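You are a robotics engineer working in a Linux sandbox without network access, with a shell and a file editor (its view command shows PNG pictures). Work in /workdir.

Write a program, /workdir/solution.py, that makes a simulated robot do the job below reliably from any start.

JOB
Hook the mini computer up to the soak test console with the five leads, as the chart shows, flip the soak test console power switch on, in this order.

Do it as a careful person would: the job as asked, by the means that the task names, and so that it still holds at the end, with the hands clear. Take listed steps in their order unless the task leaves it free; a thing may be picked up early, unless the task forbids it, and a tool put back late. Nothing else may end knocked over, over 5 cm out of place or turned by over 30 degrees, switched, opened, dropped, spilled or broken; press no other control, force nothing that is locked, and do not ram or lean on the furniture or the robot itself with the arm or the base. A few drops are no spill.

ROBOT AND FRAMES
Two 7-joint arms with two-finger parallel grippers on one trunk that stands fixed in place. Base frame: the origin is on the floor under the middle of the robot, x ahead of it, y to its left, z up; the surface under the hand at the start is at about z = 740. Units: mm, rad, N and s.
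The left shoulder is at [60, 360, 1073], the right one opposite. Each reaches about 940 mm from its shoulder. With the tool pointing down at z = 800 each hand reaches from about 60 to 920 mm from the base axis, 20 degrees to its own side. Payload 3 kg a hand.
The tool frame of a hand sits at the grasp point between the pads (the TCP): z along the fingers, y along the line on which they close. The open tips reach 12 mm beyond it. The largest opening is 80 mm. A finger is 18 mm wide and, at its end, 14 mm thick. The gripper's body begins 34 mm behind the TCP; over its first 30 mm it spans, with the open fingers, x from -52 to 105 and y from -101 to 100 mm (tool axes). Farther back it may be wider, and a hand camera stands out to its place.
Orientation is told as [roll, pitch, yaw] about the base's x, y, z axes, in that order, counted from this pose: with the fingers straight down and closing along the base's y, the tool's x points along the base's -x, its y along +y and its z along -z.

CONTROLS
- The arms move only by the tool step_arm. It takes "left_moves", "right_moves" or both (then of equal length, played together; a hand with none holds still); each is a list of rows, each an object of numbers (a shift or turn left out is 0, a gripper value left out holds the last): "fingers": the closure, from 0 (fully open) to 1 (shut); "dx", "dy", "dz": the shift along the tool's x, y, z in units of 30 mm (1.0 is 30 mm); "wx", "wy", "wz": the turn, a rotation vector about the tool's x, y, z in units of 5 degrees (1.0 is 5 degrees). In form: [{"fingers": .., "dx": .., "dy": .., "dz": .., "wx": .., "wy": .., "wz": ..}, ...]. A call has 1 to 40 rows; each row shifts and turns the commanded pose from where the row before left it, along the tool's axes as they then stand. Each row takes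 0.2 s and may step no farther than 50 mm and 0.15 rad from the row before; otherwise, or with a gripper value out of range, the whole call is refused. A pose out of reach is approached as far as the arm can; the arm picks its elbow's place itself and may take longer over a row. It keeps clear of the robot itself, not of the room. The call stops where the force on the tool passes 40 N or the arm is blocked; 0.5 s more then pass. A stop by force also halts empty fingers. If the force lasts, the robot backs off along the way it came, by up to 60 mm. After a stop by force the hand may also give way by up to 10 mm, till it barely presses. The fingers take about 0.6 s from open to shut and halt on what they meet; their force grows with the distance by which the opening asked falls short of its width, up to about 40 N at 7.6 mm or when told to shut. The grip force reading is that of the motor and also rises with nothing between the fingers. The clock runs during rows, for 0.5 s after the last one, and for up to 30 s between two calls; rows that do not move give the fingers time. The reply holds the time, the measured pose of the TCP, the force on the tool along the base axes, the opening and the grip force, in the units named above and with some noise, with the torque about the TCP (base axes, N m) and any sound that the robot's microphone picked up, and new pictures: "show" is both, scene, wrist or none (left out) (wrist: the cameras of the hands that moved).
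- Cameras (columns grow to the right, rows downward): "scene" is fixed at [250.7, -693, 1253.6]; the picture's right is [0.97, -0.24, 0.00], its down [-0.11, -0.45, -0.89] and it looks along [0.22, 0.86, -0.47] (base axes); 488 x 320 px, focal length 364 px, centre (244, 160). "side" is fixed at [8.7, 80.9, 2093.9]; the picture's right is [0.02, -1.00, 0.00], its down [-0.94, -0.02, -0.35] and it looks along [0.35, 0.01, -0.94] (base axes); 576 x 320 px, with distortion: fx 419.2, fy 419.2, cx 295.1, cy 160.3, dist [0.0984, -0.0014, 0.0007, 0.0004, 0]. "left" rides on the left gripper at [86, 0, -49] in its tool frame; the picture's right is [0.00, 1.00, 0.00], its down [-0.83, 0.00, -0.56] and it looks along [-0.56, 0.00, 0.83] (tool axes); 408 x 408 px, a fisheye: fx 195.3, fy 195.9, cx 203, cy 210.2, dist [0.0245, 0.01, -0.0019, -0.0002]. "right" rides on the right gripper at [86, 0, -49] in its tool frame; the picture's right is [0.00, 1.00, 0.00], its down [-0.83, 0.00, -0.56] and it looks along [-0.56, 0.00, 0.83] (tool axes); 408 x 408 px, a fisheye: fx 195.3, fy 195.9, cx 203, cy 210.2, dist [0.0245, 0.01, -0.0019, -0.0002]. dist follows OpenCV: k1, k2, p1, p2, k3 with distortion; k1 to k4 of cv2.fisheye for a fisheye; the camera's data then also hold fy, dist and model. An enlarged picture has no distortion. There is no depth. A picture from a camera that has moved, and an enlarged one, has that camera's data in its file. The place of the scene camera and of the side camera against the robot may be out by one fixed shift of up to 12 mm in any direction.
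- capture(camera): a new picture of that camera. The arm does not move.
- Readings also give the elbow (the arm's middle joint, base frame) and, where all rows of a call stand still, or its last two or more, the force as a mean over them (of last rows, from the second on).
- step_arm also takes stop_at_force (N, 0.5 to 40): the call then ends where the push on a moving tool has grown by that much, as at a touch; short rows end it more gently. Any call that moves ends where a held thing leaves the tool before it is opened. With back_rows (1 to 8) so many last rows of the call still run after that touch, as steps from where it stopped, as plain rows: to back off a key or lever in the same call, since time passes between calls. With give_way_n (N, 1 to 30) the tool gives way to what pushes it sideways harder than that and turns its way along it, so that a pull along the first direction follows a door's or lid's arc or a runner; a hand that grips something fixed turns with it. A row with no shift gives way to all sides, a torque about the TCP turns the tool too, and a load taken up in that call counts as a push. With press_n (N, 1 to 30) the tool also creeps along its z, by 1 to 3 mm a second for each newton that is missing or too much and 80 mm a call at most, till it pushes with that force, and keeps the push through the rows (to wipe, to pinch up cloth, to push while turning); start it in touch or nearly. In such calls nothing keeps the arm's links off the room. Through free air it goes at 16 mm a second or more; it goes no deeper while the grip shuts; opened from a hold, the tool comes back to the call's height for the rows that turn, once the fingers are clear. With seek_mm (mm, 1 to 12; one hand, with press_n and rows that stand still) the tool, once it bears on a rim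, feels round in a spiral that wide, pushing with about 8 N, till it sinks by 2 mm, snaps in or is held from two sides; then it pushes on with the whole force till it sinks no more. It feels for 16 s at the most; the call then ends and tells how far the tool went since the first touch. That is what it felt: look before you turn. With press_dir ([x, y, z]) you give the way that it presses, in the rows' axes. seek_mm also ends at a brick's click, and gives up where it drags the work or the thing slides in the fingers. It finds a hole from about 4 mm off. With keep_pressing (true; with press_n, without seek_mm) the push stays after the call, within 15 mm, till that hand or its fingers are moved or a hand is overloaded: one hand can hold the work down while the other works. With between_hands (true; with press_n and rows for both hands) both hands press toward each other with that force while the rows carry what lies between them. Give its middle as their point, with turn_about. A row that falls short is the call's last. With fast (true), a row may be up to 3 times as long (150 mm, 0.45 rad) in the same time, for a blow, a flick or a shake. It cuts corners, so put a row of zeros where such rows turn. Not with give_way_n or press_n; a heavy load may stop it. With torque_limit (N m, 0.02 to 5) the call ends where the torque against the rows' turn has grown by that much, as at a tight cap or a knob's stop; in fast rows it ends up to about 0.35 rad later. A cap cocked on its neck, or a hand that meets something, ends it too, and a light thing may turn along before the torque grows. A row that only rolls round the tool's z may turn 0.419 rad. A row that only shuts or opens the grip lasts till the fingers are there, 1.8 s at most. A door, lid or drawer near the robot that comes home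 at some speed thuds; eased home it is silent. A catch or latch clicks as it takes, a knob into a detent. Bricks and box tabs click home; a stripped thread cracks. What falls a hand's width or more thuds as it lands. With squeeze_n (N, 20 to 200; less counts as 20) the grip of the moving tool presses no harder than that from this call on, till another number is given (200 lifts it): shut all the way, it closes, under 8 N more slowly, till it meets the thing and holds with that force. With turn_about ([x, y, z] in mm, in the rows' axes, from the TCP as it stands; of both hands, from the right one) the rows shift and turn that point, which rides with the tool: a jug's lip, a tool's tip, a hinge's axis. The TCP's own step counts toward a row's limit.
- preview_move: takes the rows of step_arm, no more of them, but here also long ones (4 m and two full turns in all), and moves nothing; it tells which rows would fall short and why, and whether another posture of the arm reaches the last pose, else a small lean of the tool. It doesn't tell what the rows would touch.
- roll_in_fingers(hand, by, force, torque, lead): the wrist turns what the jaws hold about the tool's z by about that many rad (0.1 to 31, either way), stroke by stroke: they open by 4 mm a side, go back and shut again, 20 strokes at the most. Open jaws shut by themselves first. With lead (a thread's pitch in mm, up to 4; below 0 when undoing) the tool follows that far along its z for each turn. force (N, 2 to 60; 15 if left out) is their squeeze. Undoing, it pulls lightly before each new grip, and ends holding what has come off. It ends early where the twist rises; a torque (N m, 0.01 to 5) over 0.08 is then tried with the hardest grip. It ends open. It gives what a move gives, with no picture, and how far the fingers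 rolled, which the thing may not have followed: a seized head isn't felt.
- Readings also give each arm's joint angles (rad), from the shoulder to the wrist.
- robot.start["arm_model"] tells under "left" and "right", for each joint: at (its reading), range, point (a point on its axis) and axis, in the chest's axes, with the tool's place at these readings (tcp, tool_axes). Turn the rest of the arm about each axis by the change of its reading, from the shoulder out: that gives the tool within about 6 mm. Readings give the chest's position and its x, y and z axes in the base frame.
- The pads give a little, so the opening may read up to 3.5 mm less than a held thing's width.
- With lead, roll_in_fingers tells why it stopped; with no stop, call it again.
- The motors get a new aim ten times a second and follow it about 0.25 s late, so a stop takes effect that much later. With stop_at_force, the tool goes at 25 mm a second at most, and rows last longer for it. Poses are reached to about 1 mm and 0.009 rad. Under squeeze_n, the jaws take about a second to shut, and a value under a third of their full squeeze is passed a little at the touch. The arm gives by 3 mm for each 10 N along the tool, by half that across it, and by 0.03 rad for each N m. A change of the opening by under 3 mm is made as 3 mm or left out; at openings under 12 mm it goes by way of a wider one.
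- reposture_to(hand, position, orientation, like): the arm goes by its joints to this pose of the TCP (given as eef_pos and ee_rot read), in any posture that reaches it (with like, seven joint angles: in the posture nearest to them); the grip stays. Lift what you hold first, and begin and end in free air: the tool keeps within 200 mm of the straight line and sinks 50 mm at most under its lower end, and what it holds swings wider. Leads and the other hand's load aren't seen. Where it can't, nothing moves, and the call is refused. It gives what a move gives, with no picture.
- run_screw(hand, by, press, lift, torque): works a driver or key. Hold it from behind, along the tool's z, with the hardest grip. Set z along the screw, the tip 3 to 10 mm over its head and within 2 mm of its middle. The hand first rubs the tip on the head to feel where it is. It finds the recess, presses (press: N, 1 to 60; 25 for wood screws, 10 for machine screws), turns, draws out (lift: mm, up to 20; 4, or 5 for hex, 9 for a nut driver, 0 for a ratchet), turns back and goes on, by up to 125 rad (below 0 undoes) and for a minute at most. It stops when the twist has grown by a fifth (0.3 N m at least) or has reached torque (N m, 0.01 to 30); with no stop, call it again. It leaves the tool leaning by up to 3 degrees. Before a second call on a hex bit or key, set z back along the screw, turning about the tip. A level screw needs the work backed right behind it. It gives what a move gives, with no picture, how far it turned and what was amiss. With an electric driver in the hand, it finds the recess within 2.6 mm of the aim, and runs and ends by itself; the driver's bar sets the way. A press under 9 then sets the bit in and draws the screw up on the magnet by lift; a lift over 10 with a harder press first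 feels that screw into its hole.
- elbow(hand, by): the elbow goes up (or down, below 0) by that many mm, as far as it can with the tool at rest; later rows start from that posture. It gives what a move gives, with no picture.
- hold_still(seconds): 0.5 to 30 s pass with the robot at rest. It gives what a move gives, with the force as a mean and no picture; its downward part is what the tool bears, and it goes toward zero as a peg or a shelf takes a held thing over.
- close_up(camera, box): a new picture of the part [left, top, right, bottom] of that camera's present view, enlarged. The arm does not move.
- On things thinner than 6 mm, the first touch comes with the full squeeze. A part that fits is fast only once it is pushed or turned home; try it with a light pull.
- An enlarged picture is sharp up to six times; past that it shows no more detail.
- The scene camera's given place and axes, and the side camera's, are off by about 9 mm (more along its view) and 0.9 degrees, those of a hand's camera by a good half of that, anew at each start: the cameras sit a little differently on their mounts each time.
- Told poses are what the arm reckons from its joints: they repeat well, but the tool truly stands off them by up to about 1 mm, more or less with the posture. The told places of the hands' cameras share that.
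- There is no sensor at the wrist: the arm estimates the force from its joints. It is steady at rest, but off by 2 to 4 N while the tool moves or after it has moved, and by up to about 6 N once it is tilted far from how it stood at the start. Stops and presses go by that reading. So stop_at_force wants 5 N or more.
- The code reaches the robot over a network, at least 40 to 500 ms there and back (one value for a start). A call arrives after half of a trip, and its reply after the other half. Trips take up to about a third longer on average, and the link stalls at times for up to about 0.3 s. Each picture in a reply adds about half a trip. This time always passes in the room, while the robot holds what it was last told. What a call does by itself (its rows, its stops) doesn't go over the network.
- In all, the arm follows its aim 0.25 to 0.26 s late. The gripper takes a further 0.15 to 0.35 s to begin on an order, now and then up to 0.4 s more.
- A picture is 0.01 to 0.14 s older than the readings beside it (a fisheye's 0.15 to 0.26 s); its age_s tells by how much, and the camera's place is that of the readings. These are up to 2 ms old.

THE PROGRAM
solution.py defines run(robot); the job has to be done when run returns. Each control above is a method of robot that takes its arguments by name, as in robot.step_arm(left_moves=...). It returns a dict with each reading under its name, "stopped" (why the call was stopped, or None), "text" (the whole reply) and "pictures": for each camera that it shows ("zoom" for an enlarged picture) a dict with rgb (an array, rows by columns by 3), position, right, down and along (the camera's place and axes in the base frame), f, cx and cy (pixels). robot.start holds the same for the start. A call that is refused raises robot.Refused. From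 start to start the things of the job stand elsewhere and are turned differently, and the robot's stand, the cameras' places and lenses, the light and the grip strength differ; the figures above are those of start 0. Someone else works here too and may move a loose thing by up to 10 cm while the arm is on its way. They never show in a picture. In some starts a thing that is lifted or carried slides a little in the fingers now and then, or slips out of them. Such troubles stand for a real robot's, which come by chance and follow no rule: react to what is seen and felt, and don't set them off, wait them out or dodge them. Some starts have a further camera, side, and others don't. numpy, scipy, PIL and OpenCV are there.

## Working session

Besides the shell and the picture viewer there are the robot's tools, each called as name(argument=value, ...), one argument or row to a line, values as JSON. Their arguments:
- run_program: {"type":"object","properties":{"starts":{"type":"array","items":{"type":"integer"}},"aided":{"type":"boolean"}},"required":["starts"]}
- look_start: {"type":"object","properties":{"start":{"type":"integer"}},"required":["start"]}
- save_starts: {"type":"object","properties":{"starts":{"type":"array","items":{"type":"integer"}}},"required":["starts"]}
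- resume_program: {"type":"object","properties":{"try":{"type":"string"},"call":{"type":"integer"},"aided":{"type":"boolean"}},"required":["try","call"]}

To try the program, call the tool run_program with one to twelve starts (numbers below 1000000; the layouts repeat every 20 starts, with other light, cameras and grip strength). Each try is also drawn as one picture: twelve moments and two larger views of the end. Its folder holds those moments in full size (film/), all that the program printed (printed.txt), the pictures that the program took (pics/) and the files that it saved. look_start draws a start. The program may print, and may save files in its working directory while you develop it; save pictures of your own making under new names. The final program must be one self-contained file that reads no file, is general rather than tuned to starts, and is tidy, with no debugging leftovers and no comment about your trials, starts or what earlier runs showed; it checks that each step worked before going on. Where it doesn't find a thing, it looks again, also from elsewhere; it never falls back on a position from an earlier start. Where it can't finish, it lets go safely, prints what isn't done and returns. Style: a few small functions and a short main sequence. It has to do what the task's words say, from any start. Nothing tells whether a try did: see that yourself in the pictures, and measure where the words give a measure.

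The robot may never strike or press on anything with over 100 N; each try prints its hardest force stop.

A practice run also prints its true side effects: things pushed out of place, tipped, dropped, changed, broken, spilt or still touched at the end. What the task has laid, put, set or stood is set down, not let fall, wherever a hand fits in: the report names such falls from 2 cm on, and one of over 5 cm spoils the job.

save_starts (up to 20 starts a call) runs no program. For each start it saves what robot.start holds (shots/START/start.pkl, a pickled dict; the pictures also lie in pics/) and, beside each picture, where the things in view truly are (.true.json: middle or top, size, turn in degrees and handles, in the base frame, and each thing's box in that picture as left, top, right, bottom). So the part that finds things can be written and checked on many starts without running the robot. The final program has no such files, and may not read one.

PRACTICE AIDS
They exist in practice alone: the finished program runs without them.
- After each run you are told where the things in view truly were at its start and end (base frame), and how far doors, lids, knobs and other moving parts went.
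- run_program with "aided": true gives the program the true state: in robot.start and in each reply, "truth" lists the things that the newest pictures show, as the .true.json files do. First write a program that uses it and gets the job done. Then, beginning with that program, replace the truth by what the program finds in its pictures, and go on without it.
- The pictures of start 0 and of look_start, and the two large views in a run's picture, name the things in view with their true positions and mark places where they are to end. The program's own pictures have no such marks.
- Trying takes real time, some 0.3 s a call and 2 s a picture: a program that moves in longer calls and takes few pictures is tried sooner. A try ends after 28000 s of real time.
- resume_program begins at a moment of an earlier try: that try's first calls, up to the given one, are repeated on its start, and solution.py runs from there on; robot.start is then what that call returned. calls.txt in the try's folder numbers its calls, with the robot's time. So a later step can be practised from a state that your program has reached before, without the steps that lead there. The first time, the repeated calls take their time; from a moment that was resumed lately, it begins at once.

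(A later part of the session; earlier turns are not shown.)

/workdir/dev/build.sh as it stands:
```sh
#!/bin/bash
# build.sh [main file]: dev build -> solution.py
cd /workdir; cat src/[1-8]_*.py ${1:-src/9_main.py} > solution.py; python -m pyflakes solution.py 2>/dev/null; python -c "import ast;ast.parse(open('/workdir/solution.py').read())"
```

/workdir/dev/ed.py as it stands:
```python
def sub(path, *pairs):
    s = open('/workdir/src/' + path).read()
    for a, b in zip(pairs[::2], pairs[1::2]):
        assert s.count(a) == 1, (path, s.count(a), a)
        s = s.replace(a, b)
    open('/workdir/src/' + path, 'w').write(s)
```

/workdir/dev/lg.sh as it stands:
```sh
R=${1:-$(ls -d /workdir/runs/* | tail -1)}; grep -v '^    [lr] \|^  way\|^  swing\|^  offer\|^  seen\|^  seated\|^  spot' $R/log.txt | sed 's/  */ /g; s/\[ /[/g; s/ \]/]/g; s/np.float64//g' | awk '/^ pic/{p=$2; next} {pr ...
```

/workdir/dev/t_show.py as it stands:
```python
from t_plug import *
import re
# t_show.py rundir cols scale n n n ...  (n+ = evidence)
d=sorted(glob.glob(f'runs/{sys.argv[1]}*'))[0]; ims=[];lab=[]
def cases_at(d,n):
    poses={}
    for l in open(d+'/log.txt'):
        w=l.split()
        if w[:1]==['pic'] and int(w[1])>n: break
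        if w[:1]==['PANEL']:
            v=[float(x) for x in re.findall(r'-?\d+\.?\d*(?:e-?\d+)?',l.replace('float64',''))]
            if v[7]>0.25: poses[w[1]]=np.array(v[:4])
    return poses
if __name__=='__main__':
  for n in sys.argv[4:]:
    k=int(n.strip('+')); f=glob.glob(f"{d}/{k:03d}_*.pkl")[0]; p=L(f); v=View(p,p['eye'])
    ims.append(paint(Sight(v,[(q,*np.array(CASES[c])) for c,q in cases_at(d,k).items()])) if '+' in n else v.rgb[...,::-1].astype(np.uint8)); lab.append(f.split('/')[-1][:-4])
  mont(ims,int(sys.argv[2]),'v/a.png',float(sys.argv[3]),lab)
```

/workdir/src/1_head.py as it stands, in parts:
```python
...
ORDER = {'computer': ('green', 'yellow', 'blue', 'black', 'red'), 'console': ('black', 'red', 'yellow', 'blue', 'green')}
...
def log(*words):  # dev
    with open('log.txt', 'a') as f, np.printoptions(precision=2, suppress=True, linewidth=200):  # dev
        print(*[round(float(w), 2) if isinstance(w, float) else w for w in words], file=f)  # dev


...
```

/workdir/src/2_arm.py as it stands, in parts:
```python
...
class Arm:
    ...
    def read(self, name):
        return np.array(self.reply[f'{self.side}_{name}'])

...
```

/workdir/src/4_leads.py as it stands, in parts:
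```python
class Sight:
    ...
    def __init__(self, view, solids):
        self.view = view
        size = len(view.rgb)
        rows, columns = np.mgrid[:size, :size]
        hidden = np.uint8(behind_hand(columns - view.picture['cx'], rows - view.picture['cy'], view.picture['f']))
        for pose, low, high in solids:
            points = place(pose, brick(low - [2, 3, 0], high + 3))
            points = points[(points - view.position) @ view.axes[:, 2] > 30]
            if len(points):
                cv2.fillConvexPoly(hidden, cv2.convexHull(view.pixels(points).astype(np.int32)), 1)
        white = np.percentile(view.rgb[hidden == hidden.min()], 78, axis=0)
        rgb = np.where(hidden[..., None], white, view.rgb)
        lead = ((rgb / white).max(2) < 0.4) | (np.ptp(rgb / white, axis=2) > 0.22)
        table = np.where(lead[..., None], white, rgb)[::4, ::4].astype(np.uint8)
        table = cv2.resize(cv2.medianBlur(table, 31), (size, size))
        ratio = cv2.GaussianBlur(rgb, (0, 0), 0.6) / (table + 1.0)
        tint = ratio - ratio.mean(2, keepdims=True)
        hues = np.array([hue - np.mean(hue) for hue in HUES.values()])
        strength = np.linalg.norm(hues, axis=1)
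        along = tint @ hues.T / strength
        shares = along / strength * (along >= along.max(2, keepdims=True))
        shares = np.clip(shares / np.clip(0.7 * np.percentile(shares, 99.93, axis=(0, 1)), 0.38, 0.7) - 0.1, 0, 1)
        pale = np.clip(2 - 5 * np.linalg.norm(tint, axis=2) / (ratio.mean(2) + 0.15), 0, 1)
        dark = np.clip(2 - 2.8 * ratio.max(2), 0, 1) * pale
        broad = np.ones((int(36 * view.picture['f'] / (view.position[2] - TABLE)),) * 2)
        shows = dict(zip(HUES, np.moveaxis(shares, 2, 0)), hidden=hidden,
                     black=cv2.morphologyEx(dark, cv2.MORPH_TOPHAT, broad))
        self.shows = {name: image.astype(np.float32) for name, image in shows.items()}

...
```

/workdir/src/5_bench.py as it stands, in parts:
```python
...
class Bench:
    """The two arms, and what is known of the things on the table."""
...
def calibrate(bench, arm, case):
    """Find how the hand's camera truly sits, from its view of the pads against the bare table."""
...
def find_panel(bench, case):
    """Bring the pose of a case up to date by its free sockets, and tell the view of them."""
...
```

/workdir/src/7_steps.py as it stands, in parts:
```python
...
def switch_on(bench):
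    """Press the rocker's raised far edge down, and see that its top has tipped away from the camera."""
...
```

View /workdir/v/a.png

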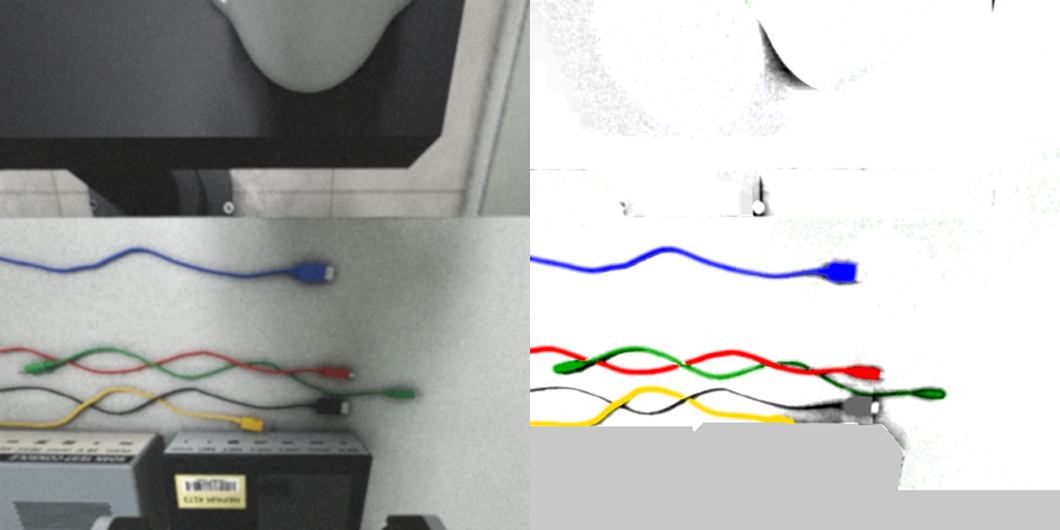

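```bash
cd /workdir; python - <<'E'
import sys; sys.path.insert(0,'dev')
from ed import sub
s=open('src/4_leads.py').read()
a=s.index("        white = np.percentile"); b=s.index("        tint = ratio")
s=s[:a]+"""        ratio = relative_to_table(view.rgb, hidden > 0)
"""+s[b:]
s='''def relative_to_table(rgb, hidden):
    """The colours of a picture as shares of the bare table's nearby; 1 where it is hidden."""
    shares = rgb / np.percentile(rgb[hidden == hidden.min()], 78, axis=0)
    bare = np.float32(~hidden & (shares.max(2) > 0.4) & (np.ptp(shares, axis=2) < 0.22))[::4, ::4, None].repeat(3, 2)
    nearby = (cv2.blur(bare * rgb[::4, ::4], (31, 31)) + 0.1) / (cv2.blur(bare, (31, 31)) + 0.001)
    table = cv2.medianBlur(np.where(bare, rgb[::4, ::4], nearby).astype(np.uint8), 31)
    return np.where(hidden[..., None], 1, cv2.GaussianBlur(rgb, (0, 0), 0.6) / (cv2.resize(table, hidden.shape) + 1.0))


'''+s
open('src/4_leads.py','w').write(s)
E
dev/build.sh; python dev/t_re.py 025_start4 025_start18 024 2>&1 | cut -c1-140 | grep -v "  0.0[0-9]$\|hover .. green"; python dev/t_plug.py | grep -v "^false"
```

```text
  survey 83 black [-0.4  -5.35 -0.26  0.51] 0.51
runs/025_start4
   black 25 [ 0.75 -0.15 -0.02  0.67] 9 [-0.31 -0.24 -0.    0.89]
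   yellow 23 [ 0.32 -0.2   0.    0.76] 5 [ 0.19 -0.05 -0.01  1.01]
   red 29 [-0.28  0.42 -0.    0.78] 8 [ 1.52 -0.09 -0.01  0.93]
   green 26 [ 1.65 -1.23  0.    0.76] 5 [2.84 0.19 0.   0.87]
   blue 27 [-0.05 -0.38 -0.    0.83] 8 [ 0.26  0.23 -0.    1.02]
  survey 29 black [-9.16 -0.49 -0.18  0.31] 0.39
  survey 29 green [20.98 96.    1.42  0.  ] 0.0
  survey 34 green [ 20.08 342.94   1.02   0.  ] 0.0
  survey 43 green [-85.   261.26   0.57   0.  ] 0.01
  survey 49 green [35.24  5.4   0.36  0.07] 0.07
  survey 54 green [-73.28 264.67   0.89   0.  ] 0.0
  survey 59 green [ 32.85 328.09   2.3    0.  ] 0.0
  survey 65 green [ 5.63 54.98  1.59  0.  ] 0.01
  survey 70 green [ 69.83 242.78   1.51   0.  ] 0.01
runs/025_start18
   black 32 [-0.91 -1.39 -0.07  0.55] 1 [ 0.21  0.79 -0.02  1.  ]
   yellow 32 [-1.64  0.43 -0.01  0.77] 1 [-0.28  1.8   0.    1.02]
   red 32 [-1.47  1.2  -0.02  0.76] 0 
   green 32 [ 3.3  -0.85  0.02  0.64] 14 [ 3.76 -0.13 -0.01  0.83]
   blue 32 [-1.41  0.67 -0.    0.82] 0 
  hover 15 black [0.86 2.55 0.03 0.96]
runs/024_start8
   black 14 [ 1.75  2.03 -0.01  0.8 ] 6 [-0.21  0.28  0.02  0.91]
   yellow 14 [-0.02 -2.11  0.02  0.75] 5 [-0.54 -0.04 -0.    0.96]
   red 17 [1.2  4.11 0.02 0.79] 5 [1.66 1.34 0.01 0.95]
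   green 17 [-1.28 -2.31  0.01  0.76] 4 [1.56 0.22 0.01 0.85]
   blue 18 [-0.7  -2.64 -0.    0.86] 4 [-0.74  0.64  0.    1.02]
low runs/013_start27/003_left_survey.pkl black [0.81 3.82 3.  ] 0.28
24 18.395525693893433
black 24 mean [ 0.76  0.01 -1.05  0.71] sd [1.81 4.15 2.96 0.12] low [0.28 0.51 0.56 0.66] false [0.19 0.21 0.22]
yellow 24 mean [ 0.63  0.17 -0.02  0.64] sd [2.27 4.05 2.78 0.06] low [0.49 0.5  0.53 0.55] false [0.46 0.46 0.47]
red 23 mean [ 1.52  0.32 -0.06  0.69] sd [2.12 4.41 1.53 0.03] low [0.63 0.65 0.65 0.65] false [0.33 0.36 0.41]
green 20 mean [1.62 0.01 0.27 0.71] sd [1.9  4.22 0.84 0.04] low [0.58 0.66 0.68 0.69] false [0.43 0.44 0.47]
blue 22 mean [1.34 0.28 0.05 0.75] sd [1.91 4.44 1.09 0.03] low [0.68 0.68 0.72 0.73] false [0.3  0.3  0.42]
```

```bash
cd /workdir
cat > dev/main_sw.py <<'E'
def run(robot):
    bench = Bench(robot)
    try:
        for arm, case in zip(bench.arms, ORDER):
            calibrate(bench, arm, case)
        find_panel(bench, 'console')
        switch_on(bench)
        print('ok')
    except Exception:
        import traceback
        log('TROUBLE CRASH', traceback.format_exc())
        print('CRASH')
    log('END', bench.arm.reply['time'])
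E
dev/build.sh dev/main_sw.py
```

```text
(no output)
```

run_program(
  starts=[4,2,14],
  aided=true,
)

```text
start 4: the program ran to its end; ended at 45 s after 26 calls; force stops 0; side effects: none; picture: runs/026_start4/film.png
truly, at the start (base frame, mm): red power lead middle [570.0, 122.0, 742.0]; red power plug middle [566.0, 357.0, 746.0], turned 2.0 degrees; red power plug middle [579.0, -114.0, 746.0], turned -173.0 degrees; black video lead middle [606.0, 219.0, 742.0]; black video plug middle [596.0, 453.0, 745.0], turned -1.0 degrees; black video plug middle [615.0, -16.0, 745.0], turned -179.0 degrees; blue usb lead middle [432.0, 105.0, 742.0]; blue usb plug middle [413.0, 342.0, 745.0], turned 4.0 degrees; blue usb plug middle [450.0, -131.0, 745.0], turned -176.0 degrees; yellow network lead middle [548.0, 184.0, 742.0]; yellow network plug middle [551.0, 423.0, 746.0], turned 0.0 degrees; yellow network plug middle [549.0, -55.0, 746.0], turned 180.0 degrees; green sound lead middle [462.0, 223.0, 742.0]; green sound plug middle [464.0, 462.0, 745.0], turned 0.0 degrees; green sound plug middle [461.0, -15.0, 745.0], turned 180.0 degrees; soak test console power switch middle [662.0, -68.0, 839.0], turned to -0.0 degrees (shut 0.0, open 26.0)
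truly, at the end (base frame, mm): red power lead middle [570.0, 122.0, 742.0]; red power plug middle [566.0, 357.0, 746.0], turned 2.0 degrees; red power plug middle [579.0, -114.0, 746.0], turned -173.0 degrees; black video lead middle [606.0, 219.0, 742.0]; black video plug middle [596.0, 453.0, 745.0], turned -1.0 degrees; black video plug middle [615.0, -16.0, 745.0], turned -179.0 degrees; blue usb lead middle [432.0, 105.0, 742.0]; blue usb plug middle [413.0, 342.0, 745.0], turned 4.0 degrees; blue usb plug middle [450.0, -131.0, 745.0], turned -176.0 degrees; yellow network lead middle [548.0, 184.0, 742.0]; yellow network plug middle [551.0, 423.0, 746.0], turned 0.0 degrees; yellow network plug middle [549.0, -55.0, 746.0], turned 180.0 degrees; green sound lead middle [462.0, 223.0, 742.0]; green sound plug middle [464.0, 462.0, 745.0], turned 0.0 degrees; green sound plug middle [461.0, -15.0, 745.0], turned 180.0 degrees; soak test console power switch middle [664.0, -68.0, 839.0], turned to 26.0 degrees (shut 0.0, open 26.0)
truly, parts that move: soak test console power switch turns from 0 (shut) to 26 (open) degrees: -0 at the start, -0 to 26 on the way, 26 at the end
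ok

start 2: the program ran to its end; ended at 47 s after 27 calls; force stops 0; side effects: none; picture: runs/026_start2/film.png
truly, at the start (base frame, mm): red power lead middle [371.0, 54.0, 742.0]; red power plug middle [368.0, 291.0, 746.0], turned 1.0 degrees; red power plug middle [374.0, -184.0, 746.0], turned -179.0 degrees; black video lead middle [434.0, 51.0, 743.0]; black video plug middle [431.0, 288.0, 745.0], turned 0.0 degrees; black video plug middle [461.0, -184.0, 746.0], turned -167.0 degrees; blue usb lead middle [282.0, 12.0, 743.0]; blue usb plug middle [296.0, 248.0, 749.0], turned -5.0 degrees; blue usb plug middle [280.0, -226.0, 745.0], turned 180.0 degrees; yellow network lead middle [424.0, -37.0, 744.0]; yellow network plug middle [404.0, 198.0, 747.0], turned 4.0 degrees; yellow network plug middle [442.0, -272.0, 746.0], turned -175.0 degrees; green sound lead middle [301.0, 146.0, 742.0]; green sound plug middle [297.0, 384.0, 745.0], turned 0.0 degrees; green sound plug middle [302.0, -91.0, 745.0], turned -180.0 degrees; soak test console power switch middle [520.0, -177.0, 839.0], turned to -0.0 degrees (shut 0.0, open 26.0)
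truly, at the end (base frame, mm): red power lead middle [371.0, 54.0, 742.0]; red power plug middle [368.0, 291.0, 746.0], turned 1.0 degrees; red power plug middle [374.0, -184.0, 746.0], turned -179.0 degrees; black video lead middle [434.0, 51.0, 743.0]; black video plug middle [431.0, 288.0, 745.0], turned 0.0 degrees; black video plug middle [461.0, -184.0, 746.0], turned -167.0 degrees; blue usb lead middle [282.0, 12.0, 743.0]; blue usb plug middle [296.0, 248.0, 749.0], turned -5.0 degrees; blue usb plug middle [280.0, -226.0, 745.0], turned 180.0 degrees; yellow network lead middle [424.0, -37.0, 744.0]; yellow network plug middle [404.0, 198.0, 747.0], turned 4.0 degrees; yellow network plug middle [442.0, -272.0, 746.0], turned -175.0 degrees; green sound lead middle [301.0, 146.0, 742.0]; green sound plug middle [297.0, 384.0, 745.0], turned 0.0 degrees; green sound plug middle [302.0, -91.0, 745.0], turned -180.0 degrees; soak test console power switch middle [522.0, -177.0, 839.0], turned to 26.0 degrees (shut 0.0, open 26.0)
truly, parts that move: soak test console power switch turns from 0 (shut) to 26 (open) degrees: -0 at the start, -0 to 26 on the way, 26 at the end
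ok

start 14: the program ran to its end; ended at 48 s after 26 calls; force stops 0; side effects: none; picture: runs/026_start14/film.png
truly, at the start (base frame, mm): red power lead middle [468.0, 234.0, 742.0]; red power plug middle [469.0, 472.0, 746.0], turned 0.0 degrees; red power plug middle [467.0, -4.0, 746.0], turned 180.0 degrees; black video lead middle [529.0, 214.0, 742.0]; black video plug middle [516.0, 452.0, 745.0], turned 3.0 degrees; black video plug middle [541.0, -24.0, 745.0], turned -177.0 degrees; blue usb lead middle [385.0, 75.0, 742.0]; blue usb plug middle [381.0, 313.0, 745.0], turned 1.0 degrees; blue usb plug middle [389.0, -162.0, 745.0], turned -179.0 degrees; yellow network lead middle [446.0, 77.0, 742.0]; yellow network plug middle [443.0, 315.0, 746.0], turned 1.0 degrees; yellow network plug middle [449.0, -162.0, 746.0], turned -179.0 degrees; green sound lead middle [414.0, 253.0, 743.0]; green sound plug middle [438.0, 490.0, 745.0], turned -6.0 degrees; green sound plug middle [387.0, 16.0, 746.0], turned 172.0 degrees; soak test console power switch middle [627.0, -67.0, 839.0], turned to -0.0 degrees (shut 0.0, open 26.0)
truly, at the end (base frame, mm): red power lead middle [468.0, 234.0, 742.0]; red power plug middle [469.0, 472.0, 746.0], turned 0.0 degrees; red power plug middle [467.0, -4.0, 746.0], turned 180.0 degrees; black video lead middle [529.0, 214.0, 742.0]; black video plug middle [516.0, 452.0, 745.0], turned 3.0 degrees; black video plug middle [541.0, -24.0, 745.0], turned -177.0 degrees; blue usb lead middle [385.0, 75.0, 742.0]; blue usb plug middle [381.0, 313.0, 745.0], turned 1.0 degrees; blue usb plug middle [389.0, -162.0, 745.0], turned -179.0 degrees; yellow network lead middle [446.0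, 77.0, 742.0]; yellow network plug middle [443.0, 315.0, 746.0], turned 1.0 degrees; yellow network plug middle [449.0, -162.0, 746.0], turned -179.0 degrees; green sound lead middle [414.0, 253.0, 743.0]; green sound plug middle [438.0, 490.0, 745.0], turned -6.0 degrees; green sound plug middle [387.0, 16.0, 746.0], turned 172.0 degrees; soak test console power switch middle [629.0, -67.0, 839.0], turned to 26.0 degrees (shut 0.0, open 26.0)
truly, parts that move: soak test console power switch turns from 0 (shut) to 26 (open) degrees: -0 at the start, -0 to 26 on the way, 26 at the end
ok
```

```bash
cd /workdir; grep -h "SWITCH\|click" runs/026_*/log.txt | sed 's/  */ /g; s/ q \[[^]]*\]//' | cut -c1-200; dev/build.sh
```

```text
SWITCH 5651 [ 49.38 -195.74 63. ] [] [(-0.0, array([ 37.5 , -205.36, 52.41]))]
 l step 40.7 [642.3 -66.8 853.4] [ 0. 0.24 -0.02] F [ 0.1 -0.6 1.9] w 0.0 stopped in row 24 (left hand): the force on the tool changed by as much as was asked; the commanded pose now l ['heard: click'
SWITCH 4702 [ 45.89 -195.97 63. ] ['heard: click'] [(26.0, array([ 37.5 , -205.36, 52.41]))]
SWITCH 5941 [ 49.14 -194.23 63. ] [] [(-0.0, array([ 36.13, -203.77, 53.26]))]
 l step 40.0 [ 535.7 -176. 853.3] [0. 0.25 0.04] F [0.6 0.2 0.2] w 0.0 stopped in row 23 (left hand): the force on the tool changed by as much as was asked; the commanded pose now l ['heard: click']
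SWITCH 4976 [ 46.18 -194.39 63. ] ['heard: click'] [(26.0, array([ 36.13, -203.77, 53.26]))]
SWITCH 5971 [ 49.27 -195.02 63. ] [] [(-0.0, array([ 36.85, -204.88, 52.34]))]
 l step 38.3 [677.6 -67.5 854.1] [ 0. 0.25 -0.05] F [-1.3 -0.3 2.1] w 0.0 stopped in row 24 (left hand): the force on the tool changed by as much as was asked; the commanded pose now l ['heard: click'
SWITCH 4935 [ 45.98 -194.85 63. ] ['heard: click'] [(26.0, array([ 36.85, -204.88, 52.34]))]
```

run_program(
  starts=[18,6,13,7,2,12],
  aided=true,
)

```text
start 18: the program ran to its end; ended at 797 s after 570 calls; force stops 0; side effects: none; picture: runs/027_start18/film.png
truly, at the start (base frame, mm): red power lead middle [407.0, 61.0, 743.0]; red power plug middle [351.0, 287.0, 753.0], turned 26.0 degrees; red power plug middle [423.0, -176.0, 746.0], turned -177.0 degrees; black video lead middle [489.0, 155.0, 742.0]; black video plug middle [496.0, 393.0, 745.0], turned -2.0 degrees; black video plug middle [481.0, -84.0, 745.0], turned 177.0 degrees; blue usb lead middle [332.0, 83.0, 742.0]; blue usb plug middle [345.0, 320.0, 745.0], turned -3.0 degrees; blue usb plug middle [320.0, -154.0, 745.0], turned 177.0 degrees; yellow network lead middle [461.0, 63.0, 742.0]; yellow network plug middle [465.0, 301.0, 746.0], turned -2.0 degrees; yellow network plug middle [460.0, -176.0, 746.0], turned 179.0 degrees; green sound lead middle [391.0, 215.0, 742.0]; green sound plug middle [432.0, 450.0, 745.0], turned -10.0 degrees; green sound plug middle [350.0, -21.0, 745.0], turned 170.0 degrees; soak test console power switch middle [573.0, -120.0, 839.0], turned to -0.0 degrees (shut 0.0, open 26.0)
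truly, at the end (base frame, mm): red power lead middle [431.0, 208.0, 766.0]; red power plug middle [534.0, 371.0, 782.0], turned -89.0 degrees; red power plug middle [518.0, 49.0, 782.0], turned -89.0 degrees; black video lead middle [416.0, 211.0, 757.0]; black video plug middle [532.0, 338.0, 781.0], turned -91.0 degrees; black video plug middle [515.0, 84.0, 781.0], turned -87.0 degrees; blue usb lead middle [431.0, 105.0, 765.0]; blue usb plug middle [533.0, 266.0, 782.0], turned -88.0 degrees; blue usb plug middle [522.0, -53.0, 782.0], turned -90.0 degrees; yellow network lead middle [419.0, 102.0, 758.0]; yellow network plug middle [536.0, 234.0, 782.0], turned -89.0 degrees; yellow network plug middle [523.0, -19.0, 782.0], turned -89.0 degrees; green sound lead middle [423.0, 49.0, 762.0]; green sound plug middle [536.0, 175.0, 782.0], turned -90.0 degrees; green sound plug middle [527.0, -88.0, 782.0], turned -88.0 degrees; soak test console power switch middle [576.0, -118.0, 839.0], turned to 26.0 degrees (shut 0.0, open 26.0)
truly, parts that move: soak test console power switch turns from 0 (shut) to 26 (open) degrees: -0 at the start, -0 to 26 on the way, 26 at the end

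start 6: the program ran to its end; ended at 946 s after 677 calls; force stops 0; side effects: none; picture: runs/027_start6/film.png
truly, at the start (base frame, mm): red power lead middle [464.0, -48.0, 742.0]; red power plug middle [443.0, 185.0, 746.0], turned -5.0 degrees; red power plug middle [508.0, -279.0, 746.0], turned -173.0 degrees; black video lead middle [544.0, 85.0, 742.0]; black video plug middle [553.0, 323.0, 745.0], turned -2.0 degrees; black video plug middle [534.0, -154.0, 745.0], turned 178.0 degrees; blue usb lead middle [358.0, -7.0, 742.0]; blue usb plug middle [353.0, 230.0, 745.0], turned 1.0 degrees; blue usb plug middle [363.0, -245.0, 745.0], turned -179.0 degrees; yellow network lead middle [443.0, -17.0, 743.0]; yellow network plug middle [497.0, 213.0, 746.0], turned -9.0 degrees; yellow network plug middle [428.0, -249.0, 746.0], turned -168.0 degrees; green sound lead middle [406.0, -15.0, 742.0]; green sound plug middle [416.0, 223.0, 745.0], turned -2.0 degrees; green sound plug middle [396.0, -254.0, 745.0], turned 178.0 degrees; soak test console power switch middle [600.0, -183.0, 839.0], turned to -0.0 degrees (shut 0.0, open 26.0)
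truly, at the end (base frame, mm): red power lead middle [469.0, 146.0, 761.0]; red power plug middle [581.0, 291.0, 782.0], turned -89.0 degrees; red power plug middle [555.0, -13.0, 782.0], turned -92.0 degrees; black video lead middle [460.0, 139.0, 756.0]; black video plug middle [580.0, 257.0, 781.0], turned -89.0 degrees; black video plug middle [555.0, 23.0, 781.0], turned -92.0 degrees; blue usb lead middle [466.0, 38.0, 765.0]; blue usb plug middle [582.0, 187.0, 782.0], turned -89.0 degrees; blue usb plug middle [552.0, -116.0, 782.0], turned -93.0 degrees; yellow network lead middle [458.0, 39.0, 758.0]; yellow network plug middle [585.0, 153.0, 782.0], turned -87.0 degrees; yellow network plug middle [556.0, -81.0, 782.0], turned -92.0 degrees; green sound lead middle [459.0, -17.0, 762.0]; green sound plug middle [587.0, 95.0, 782.0], turned -90.0 degrees; green sound plug middle [554.0, -150.0, 782.0], turned -92.0 degrees; soak test console power switch middle [601.0, -183.0, 839.0], turned to 26.0 degrees (shut 0.0, open 26.0)
truly, parts that move: soak test console power switch turns from 0 (shut) to 26 (open) degrees: -0 at the start, -0 to 26 on the way, 26 at the end

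start 13: the program ran to its end; ended at 923 s after 643 calls; force stops 0; side effects: none; picture: runs/027_start13/film.png
truly, at the start (base frame, mm): red power lead middle [395.0, -48.0, 743.0]; red power plug middle [361.0, 185.0, 746.0], turned 9.0 degrees; red power plug middle [444.0, -279.0, 746.0], turned -166.0 degrees; black video lead middle [412.0, 53.0, 742.0]; black video plug middle [396.0, 289.0, 745.0], turned 4.0 degrees; black video plug middle [468.0, -174.0, 745.0], turned -154.0 degrees; blue usb lead middle [296.0, 43.0, 742.0]; blue usb plug middle [257.0, 269.0, 745.0], turned 5.0 degrees; blue usb plug middle [323.0, -184.0, 745.0], turned 170.0 degrees; yellow network lead middle [390.0, -70.0, 743.0]; yellow network plug middle [389.0, 168.0, 747.0], turned 0.0 degrees; yellow network plug middle [397.0, -310.0, 746.0], turned 180.0 degrees; green sound lead middle [292.0, -51.0, 743.0]; green sound plug middle [311.0, 186.0, 745.0], turned -6.0 degrees; green sound plug middle [272.0, -287.0, 745.0], turned 175.0 degrees; soak test console power switch middle [520.0, -231.0, 839.0], turned to -0.0 degrees (shut 0.0, open 26.0)
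truly, at the end (base frame, mm): red power lead middle [385.0, 103.0, 764.0]; red power plug middle [484.0, 268.0, 782.0], turned -89.0 degrees; red power plug middle [471.0, -61.0, 782.0], turned -91.0 degrees; black video lead middle [370.0, 98.0, 756.0]; black video plug middle [482.0, 233.0, 781.0], turned -88.0 degrees; black video plug middle [470.0, -26.0, 781.0], turned -90.0 degrees; blue usb lead middle [384.0, 0.0, 765.0]; blue usb plug middle [483.0, 164.0, 782.0], turned -89.0 degrees; blue usb plug middle [470.0, -164.0, 782.0], turned -92.0 degrees; yellow network lead middle [371.0, -4.0, 757.0]; yellow network plug middle [486.0, 130.0, 782.0], turned -88.0 degrees; yellow network plug middle [473.0, -130.0, 782.0], turned -91.0 degrees; green sound lead middle [372.0, -60.0, 760.0]; green sound plug middle [487.0, 72.0, 782.0], turned -90.0 degrees; green sound plug middle [474.0, -198.0, 782.0], turned -91.0 degrees; soak test console power switch middle [521.0, -231.0, 839.0], turned to 26.0 degrees (shut 0.0, open 26.0)
truly, parts that move: soak test console power switch turns from 0 (shut) to 26 (open) degrees: -0 at the start, -0 to 26 on the way, 26 at the end

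start 7: the program ran to its end; ended at 1229 s after 849 calls; force stops 2, the hardest at 40 N; side effects: none; picture: runs/027_start7/film.png
truly, at the start (base frame, mm): red power lead middle [381.0, 174.0, 743.0]; red power plug middle [395.0, 409.0, 746.0], turned -7.0 degrees; red power plug middle [368.0, -62.0, 746.0], turned 178.0 degrees; black video lead middle [430.0, 169.0, 743.0]; black video plug middle [440.0, 405.0, 745.0], turned -3.0 degrees; black video plug middle [416.0, -66.0, 745.0], turned 177.0 degrees; blue usb lead middle [270.0, 135.0, 742.0]; blue usb plug middle [282.0, 372.0, 745.0], turned -3.0 degrees; blue usb plug middle [258.0, -103.0, 745.0], turned 177.0 degrees; yellow network lead middle [450.0, 74.0, 743.0]; yellow network plug middle [463.0, 305.0, 746.0], turned -15.0 degrees; yellow network plug middle [483.0, -158.0, 747.0], turned -172.0 degrees; green sound lead middle [393.0, 266.0, 743.0]; green sound plug middle [424.0, 500.0, 745.0], turned -3.0 degrees; green sound plug middle [387.0, 33.0, 746.0], turned -167.0 degrees; soak test console power switch middle [504.0, -59.0, 839.0], turned to -0.0 degrees (shut 0.0, open 26.0)
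truly, at the end (base frame, mm): red power lead middle [384.0, 261.0, 756.0]; red power plug middle [484.0, 421.0, 782.0], turned -90.0 degrees; red power plug middle [478.0, 117.0, 782.0], turned -94.0 degrees; black video lead middle [414.0, 234.0, 758.0]; black video plug middle [482.0, 387.0, 782.0], turned -90.0 degrees; black video plug middle [480.0, 153.0, 781.0], turned -93.0 degrees; blue usb lead middle [320.0, 192.0, 752.0]; blue usb plug middle [483.0, 317.0, 782.0], turned -90.0 degrees; blue usb plug middle [256.0, -24.0, 745.0], turned 176.0 degrees; yellow network lead middle [442.0, 94.0, 749.0]; yellow network plug middle [486.0, 283.0, 782.0], turned -88.0 degrees; yellow network plug middle [482.0, -138.0, 746.0], turned -165.0 degrees; green sound lead middle [338.0, 220.0, 753.0]; green sound plug middle [486.0, 225.0, 782.0], turned -91.0 degrees; green sound plug middle [412.0, 126.0, 749.0], turned -115.0 degrees; soak test console power switch middle [510.0, -55.0, 839.0], turned to -0.0 degrees (shut 0.0, open 26.0)
truly, parts that move: soak test console power switch turns from 0 (shut) to 26 (open) degrees: -0 at the start, -0 to -0 on the way, -0 at the end
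Stopped, as no way is found to plug the yellow lead into the console. Not done: the yellow lead is not in the console, the blue lead is not in the console, the green lead is not in the console, the console is not switched on

start 2: the program ran to its end; ended at 1102 s after 644 calls; force stops 0; side effects: none; picture: runs/027_start2/film.png
truly, at the start (base frame, mm): red power lead middle [371.0, 54.0, 742.0]; red power plug middle [368.0, 291.0, 746.0], turned 1.0 degrees; red power plug middle [374.0, -184.0, 746.0], turned -179.0 degrees; black video lead middle [434.0, 51.0, 743.0]; black video plug middle [431.0, 288.0, 745.0], turned 0.0 degrees; black video plug middle [461.0, -184.0, 746.0], turned -167.0 degrees; blue usb lead middle [282.0, 12.0, 743.0]; blue usb plug middle [296.0, 248.0, 749.0], turned -5.0 degrees; blue usb plug middle [280.0, -226.0, 745.0], turned 180.0 degrees; yellow network lead middle [424.0, -37.0, 744.0]; yellow network plug middle [404.0, 198.0, 747.0], turned 4.0 degrees; yellow network plug middle [442.0, -272.0, 746.0], turned -175.0 degrees; green sound lead middle [301.0, 146.0, 742.0]; green sound plug middle [297.0, 384.0, 745.0], turned 0.0 degrees; green sound plug middle [302.0, -91.0, 745.0], turned -180.0 degrees; soak test console power switch middle [520.0, -177.0, 839.0], turned to -0.0 degrees (shut 0.0, open 26.0)
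truly, at the end (base frame, mm): red power lead middle [378.0, 146.0, 762.0]; red power plug middle [483.0, 304.0, 782.0], turned -89.0 degrees; red power plug middle [464.0, -10.0, 782.0], turned -88.0 degrees; black video lead middle [362.0, 149.0, 757.0]; black video plug middle [482.0, 271.0, 781.0], turned -92.0 degrees; black video plug middle [461.0, 26.0, 781.0], turned -88.0 degrees; blue usb lead middle [379.0, 40.0, 767.0]; blue usb plug middle [483.0, 200.0, 782.0], turned -89.0 degrees; blue usb plug middle [468.0, -113.0, 782.0], turned -88.0 degrees; yellow network lead middle [367.0, 37.0, 757.0]; yellow network plug middle [486.0, 167.0, 782.0], turned -88.0 degrees; yellow network plug middle [469.0, -78.0, 782.0], turned -88.0 degrees; green sound lead middle [370.0, -13.0, 763.0]; green sound plug middle [487.0, 109.0, 782.0], turned -90.0 degrees; green sound plug middle [473.0, -147.0, 782.0], turned -88.0 degrees; soak test console power switch middle [522.0, -177.0, 839.0], turned to 26.0 degrees (shut 0.0, open 26.0)
truly, parts that move: soak test console power switch turns from 0 (shut) to 26 (open) degrees: -0 at the start, -0 to 26 on the way, 26 at the end

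start 12: the program ran to its end; ended at 883 s after 597 calls; force stops 1, the hardest at 40 N; side effects: wj soak pc tipped; wj green lead a on the floor; wj green lead b on the floor; wj soak pc was pushed out of place; picture: runs/027_start12/film.png
truly, at the start (base frame, mm): red power lead middle [304.0, 106.0, 742.0]; red power plug middle [357.0, 335.0, 746.0], turned -14.0 degrees; red power plug middle [261.0, -127.0, 746.0], turned 169.0 degrees; black video lead middle [380.0, 166.0, 744.0]; black video plug middle [420.0, 399.0, 745.0], turned -10.0 degrees; black video plug middle [323.0, -64.0, 748.0], turned 162.0 degrees; blue usb lead middle [291.0, 217.0, 744.0]; blue usb plug middle [333.0, 446.0, 745.0], turned -14.0 degrees; blue usb plug middle [306.0, -10.0, 746.0], turned -157.0 degrees; yellow network lead middle [414.0, 69.0, 743.0]; yellow network plug middle [395.0, 306.0, 747.0], turned 7.0 degrees; yellow network plug middle [431.0, -169.0, 746.0], turned -176.0 degrees; green sound lead middle [312.0, 93.0, 744.0]; green sound plug middle [288.0, 326.0, 746.0], turned -6.0 degrees; green sound plug middle [350.0, -139.0, 745.0], turned -175.0 degrees; soak test console power switch middle [527.0, -70.0, 839.0], turned to -0.0 degrees (shut 0.0, open 26.0)
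truly, at the end (base frame, mm): red power lead middle [450.0, 267.0, 851.0]; red power plug middle [512.0, 357.0, 921.0], turned -49.0 degrees; red power plug middle [328.0, 169.0, 746.0], turned 132.0 degrees; black video lead middle [498.0, 242.0, 830.0]; black video plug middle [531.0, 330.0, 927.0], turned -52.0 degrees; black video plug middle [479.0, 86.0, 745.0], turned 159.0 degrees; blue usb lead middle [482.0, 189.0, 850.0]; blue usb plug middle [574.0, 276.0, 936.0], turned -53.0 degrees; blue usb plug middle [373.0, 51.0, 745.0], turned 141.0 degrees; yellow network lead middle [489.0, 176.0, 850.0]; yellow network plug middle [595.0, 250.0, 937.0], turned -52.0 degrees; yellow network plug middle [422.0, 19.0, 746.0], turned 174.0 degrees; green sound lead middle [214.0, -556.0, 10.0]; green sound plug middle [141.0, -642.0, 6.0], turned 40.0 degrees; green sound plug middle [404.0, -647.0, 6.0], turned 56.0 degrees; soak test console power switch middle [527.0, -70.0, 839.0], turned to -0.0 degrees (shut 0.0, open 26.0)
truly, parts that move: soak test console power switch turns from 0 (shut) to 26 (open) degrees: -0 at the start, -0 to -0 on the way, -0 at the end
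Stopped, as the sockets of the computer are not found. Not done: the green lead is not in the computer, the red lead is not in the computer, the black lead is not in the console, the red lead is not in the console, the yellow lead is not in the console, the blue lead is not in the console, the green lead is not in the console, the console is not switched on
```

```bash
cd /workdir; python dev/sm.py 027 9
```

```text
027_start12 Mred Ryel Rbla Sgre Pgre ~ Syel Pyel Sblu Pblu Sbla Pbla Pred ~ Rred Pgre Mgre ! Pgre Mgre ! ! ! ! ! ! ! ! ! ! END 883.0
     EYE left [ 5.11 -1.07 -7.22] 0.49643564
     19:seek [6.66, -1.81, -0.34]
     44:seek [27.51, 10.48, 1.65]
     45:panel [1.29, 8.79, 1.34, 0.17014639]
     45:seated green 0.0
     45:seated blue 0.35
     45:seated red 0.16
     45:seated yellow 0.33
     46:seen green [-9.79, -200.21, 0.25, 0.35] [18.06, 11.38]
027_start13 Mgre Mred Ryel Sgre Pgre ~ Syel Pyel ~ Sblu Pblu Pbla Mbla Pbla Sred Pred |Ryel Rred Mblu Mred Rbla Sbla Pbla Sred Pred Syel Pyel Sblu Pblu ~ Sgre Pgre sw0 sw26 END 922.7
     19:seek [5.7, -2.03, -0.71]
     26:seek [3.57, 1.43, -0.52]
     91:seek [6.5, -0.11, 1.1]
     98:socket [ 1.89 -1.86 -1.7 ] 0.82039356 in hand [-4.04 -0.83 0.11 -0. ] roll -0.0
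     100:seated green 0.38
027_start18 Ryel Pgre Pyel Rbla Sblu Pblu ~ Pbla Sred Pred |Ryel Mred Rbla Sbla Pbla ~ Pred Syel Pyel Sblu Pblu ~ Sgre Pgre sw0 sw26 END 796.7
     24:seek [4.61, 1.24, -0.49]
     52:seek [3.66, 1.43, -0.0]
     70:seek [5.31, 0.91, 0.65]
     79:seated red 0.55
027_start2 Ryel Mred Rbla Sgre Pgre Pyel Sblu Pblu Sbla Pbla Sred Pred |Rblu ! Rblu Rbla Rbla Sbla Pbla Sred Pred Syel Pyel Sblu Pblu Sgre Pgre sw0 sw26 END 1102.2
     48:the hand came down on something
027_start6 Mgre Mred Ryel Sgre Pgre ~ Syel Pyel ~ ! Syel Pyel ~ Sblu Pblu Pbla Mbla Pbla Mbla Pbla Sred Pred |Rred Mred Rbla Sbla Pbla Sred Pred Syel Pyel ~ Sblu Pblu Sgre Pgre sw0 sw26 END 945.9
     19:seek [6.09, -1.18, -0.51]
     26:seek [2.84, 2.16, 1.18]
     26:the yellow plug did not go into the computer
     33:seek [12.3, -0.28, 0.2]
     88:seek [7.5, 0.07, 1.27]
027_start7 Rred Mred Mred Mred Mred Rbla Ryel ! Ryel Pgre ~ Syel Pyel ~ ! Ryel Pyel Myel Pyel ! Pyel ~ Sblu Pblu Pbla Pred |Rred ! Rred ! Mred Rbla Ryel Pbla Ryel Mgre Ryel Sred Ryel Pred ~ Ryel ! Ryel ! Ryel ! Ryel ! Ryel ! Ryel ! END 1228.6
     5:seen yellow [-19.32, -101.01, 1.78, 0.3] [1.42, -14.34]
     6:seen yellow [-18.51, -103.32, 1.81, 0.26] [3.51, -14.14]
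     7:seen yellow [-12.3, -101.06, 1.3, 0.43] [6.15, -5.23]
     10:seen yellow [-18.4, -101.17, 1.76, 0.32] [-0.92, -12.11]
     11:seen yellow [-19.24, -102.82, 1.8, 0.28] [-0.03, -13.26]
     12:seen yellow [-10.39, -101.54, 1.21, 0.37] [3.06, -3.2]
     15:seen yellow [-17.92, -101.5, 1.76, 0.35] [-0.69, -11.75]
     16:seen yellow [-17.99, -103.16, 1.78, 0.31] [0.67, -12.16]
     17:seen yellow [-10.48, -101.24, 1.23, 0.39] [2.68, -3.53]
```

View /workdir/runs/027_start12/film.png

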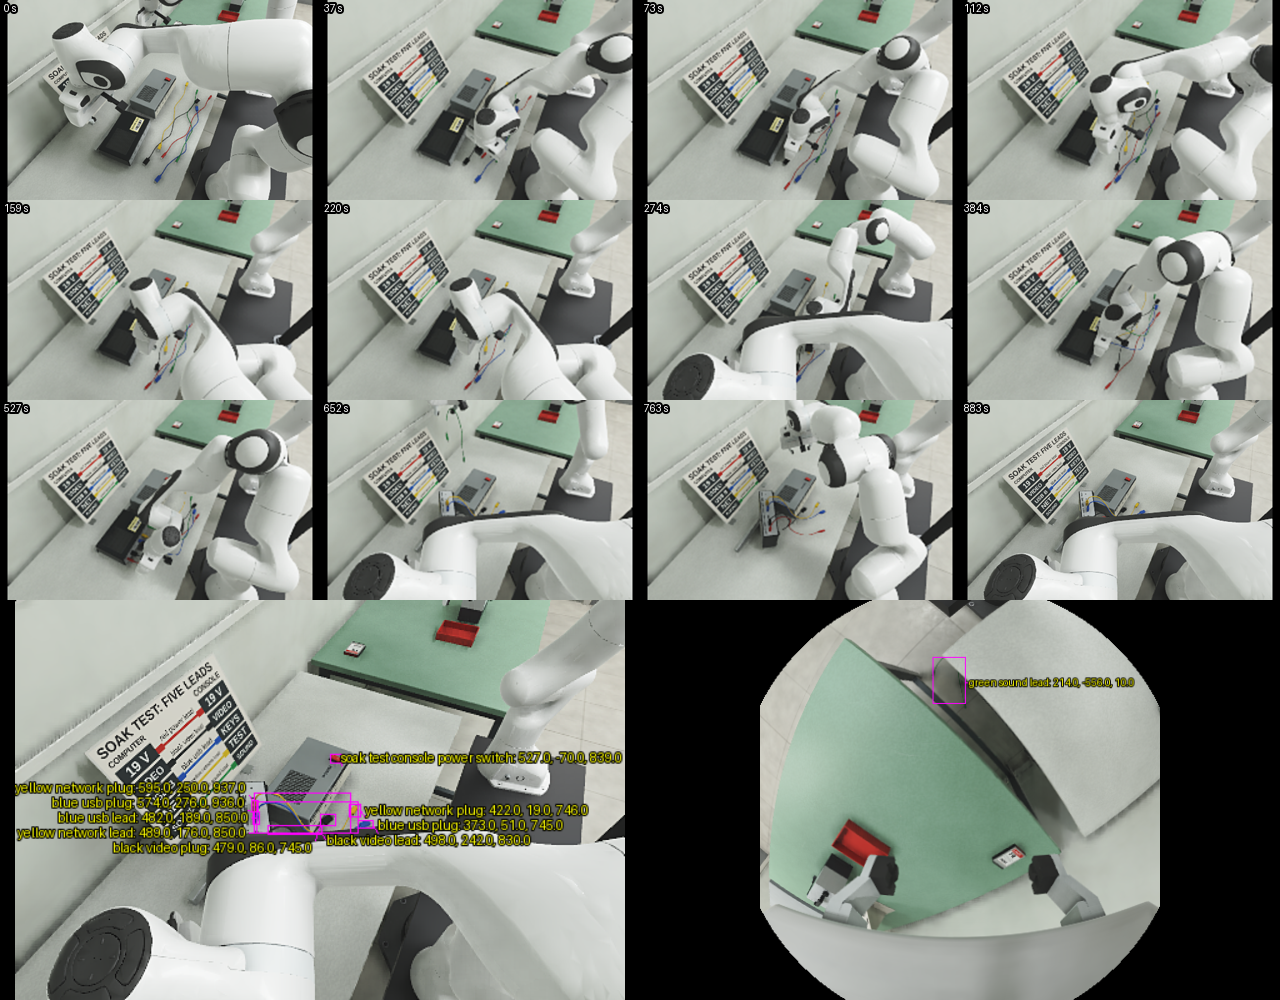

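```bash
cd /workdir; bash dev/lg.sh runs/027_start12 150 | awk -F: '$1>=36 && $1<=58' | grep -v "covered\| to \["; grep -n "pop\|thud" runs/027_start12/log.txt | sed 's/  */ /g; s/ q \[[^]]*\]//' | cut -c1-200 | head; python dev/t_show.py 027_start12 4 0.8 41 44 45 46 50 51 52 53
```

```text
36: hover black [-1.76 -2.44 0.] -0.04 0.96 truly [0.67 1.12 -0.5 0.01]
36: held black Grip(back=17, height=(4.0), tilt=0) -1.1
37:PANEL computer [476.4 425.82 782.37 0.09] moved [-0.03 -0. 0.04] 0.4797863 left
38:STEP plug_in black computer 0 418.2
39: hover black [-1.55 -1.77 0.] -0.01 1.01 truly [1.07 1.22 -0.5 0.]
39: held black Grip(back=20.5, height=(2.9874899246952964), tilt=0.21) -1.1
40: socket [3.59 0.2 -0.88] 0.8465891 in hand [-0.14 0.43 -0.88 0.02] roll -0.0
40: pushed 20 [2.44 1.56 -0.27] [-3.2 0.8 0.7] ['heard: snap']
41:PANEL computer [476.67 425.83 782.24 0.09] moved [0.27 -0.01 -0.14] 0.46005744 left
42:STEP plug_in red computer 0 459.7
43: hover red [0.18 -0.73 0.] -0.02 0.9 truly [-1.43 -0.06 0. 0.]
43: held red Grip(back=20.5, height=(1.5), tilt=0.21) -1.5
44: socket [-1.87 0.42 0.72] 0.77289426 in hand [-0.88 0.48 -1.24 0.02] roll -0.0
44: pushed 20 [0.78 1.48 0.05] [-2.6 0.6 0.7] []
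44: SEEK [27.51 10.48 1.65] xes: [[1.0, 0.0, -0.0001], [0.0, 1.0, 0.0], [0.0001, 0.0, 1.0]] heard: snap stopped in row 3 (left hand): it sank and bear
45:PANEL computer [477.2 434.7 783.58 0.11] moved [1.29 8.79 1.34] 0.17014639 left
48:STEP rake red computer 0 515.8
48: rake [-47.79 -31.08 -26.37] [0.09 0.42 0.] 99.5 True 4.64
49: hover red [2.37 0.74 0.] -0.1 0.33 truly [17.1 -32.18 37. -0.73]
50:PANEL computer [481.47 436.67 786.17 0.07] moved [5.72 10.38 3.94] 0.1555433 left
51:PANEL computer [501.35 434.84 778.88 -0.01] moved [25.37 6.83 -3.36] 0.27670178 left
54:STEP plug_in green computer 1 559.7
54:STEP move green computer 0 559.7
55: hover green [-6.89 1.46 0.] 0.25 0.42 truly [15.92 -9.05 36.5 -0.37]
55:TROUBLE the hand came down on something
56:PANEL computer [500.99 434.84 778.34 -0.01] moved [-0.36 -0. -0.54] 0.28605133 left
730: r repo 609.2 [ 663.4 82.8 1208.4] [ 0.24 -0.59 -0.14] F [-3.7 2. -2.8] w 0.0 ['heard: pop']
791: r repo 658.7 [ 369.8 -660. 1105.5] [ 0. -0. -0.77] F [0.3 2.6 0.6] w 80.0 ['heard: thud']
794: l repo 661.1 [ 585. 270.8 1102.6] [0. 0. 0.] F [ 0.3 -1.8 -0.6] w 79.8 ['heard: thud, thud']
```

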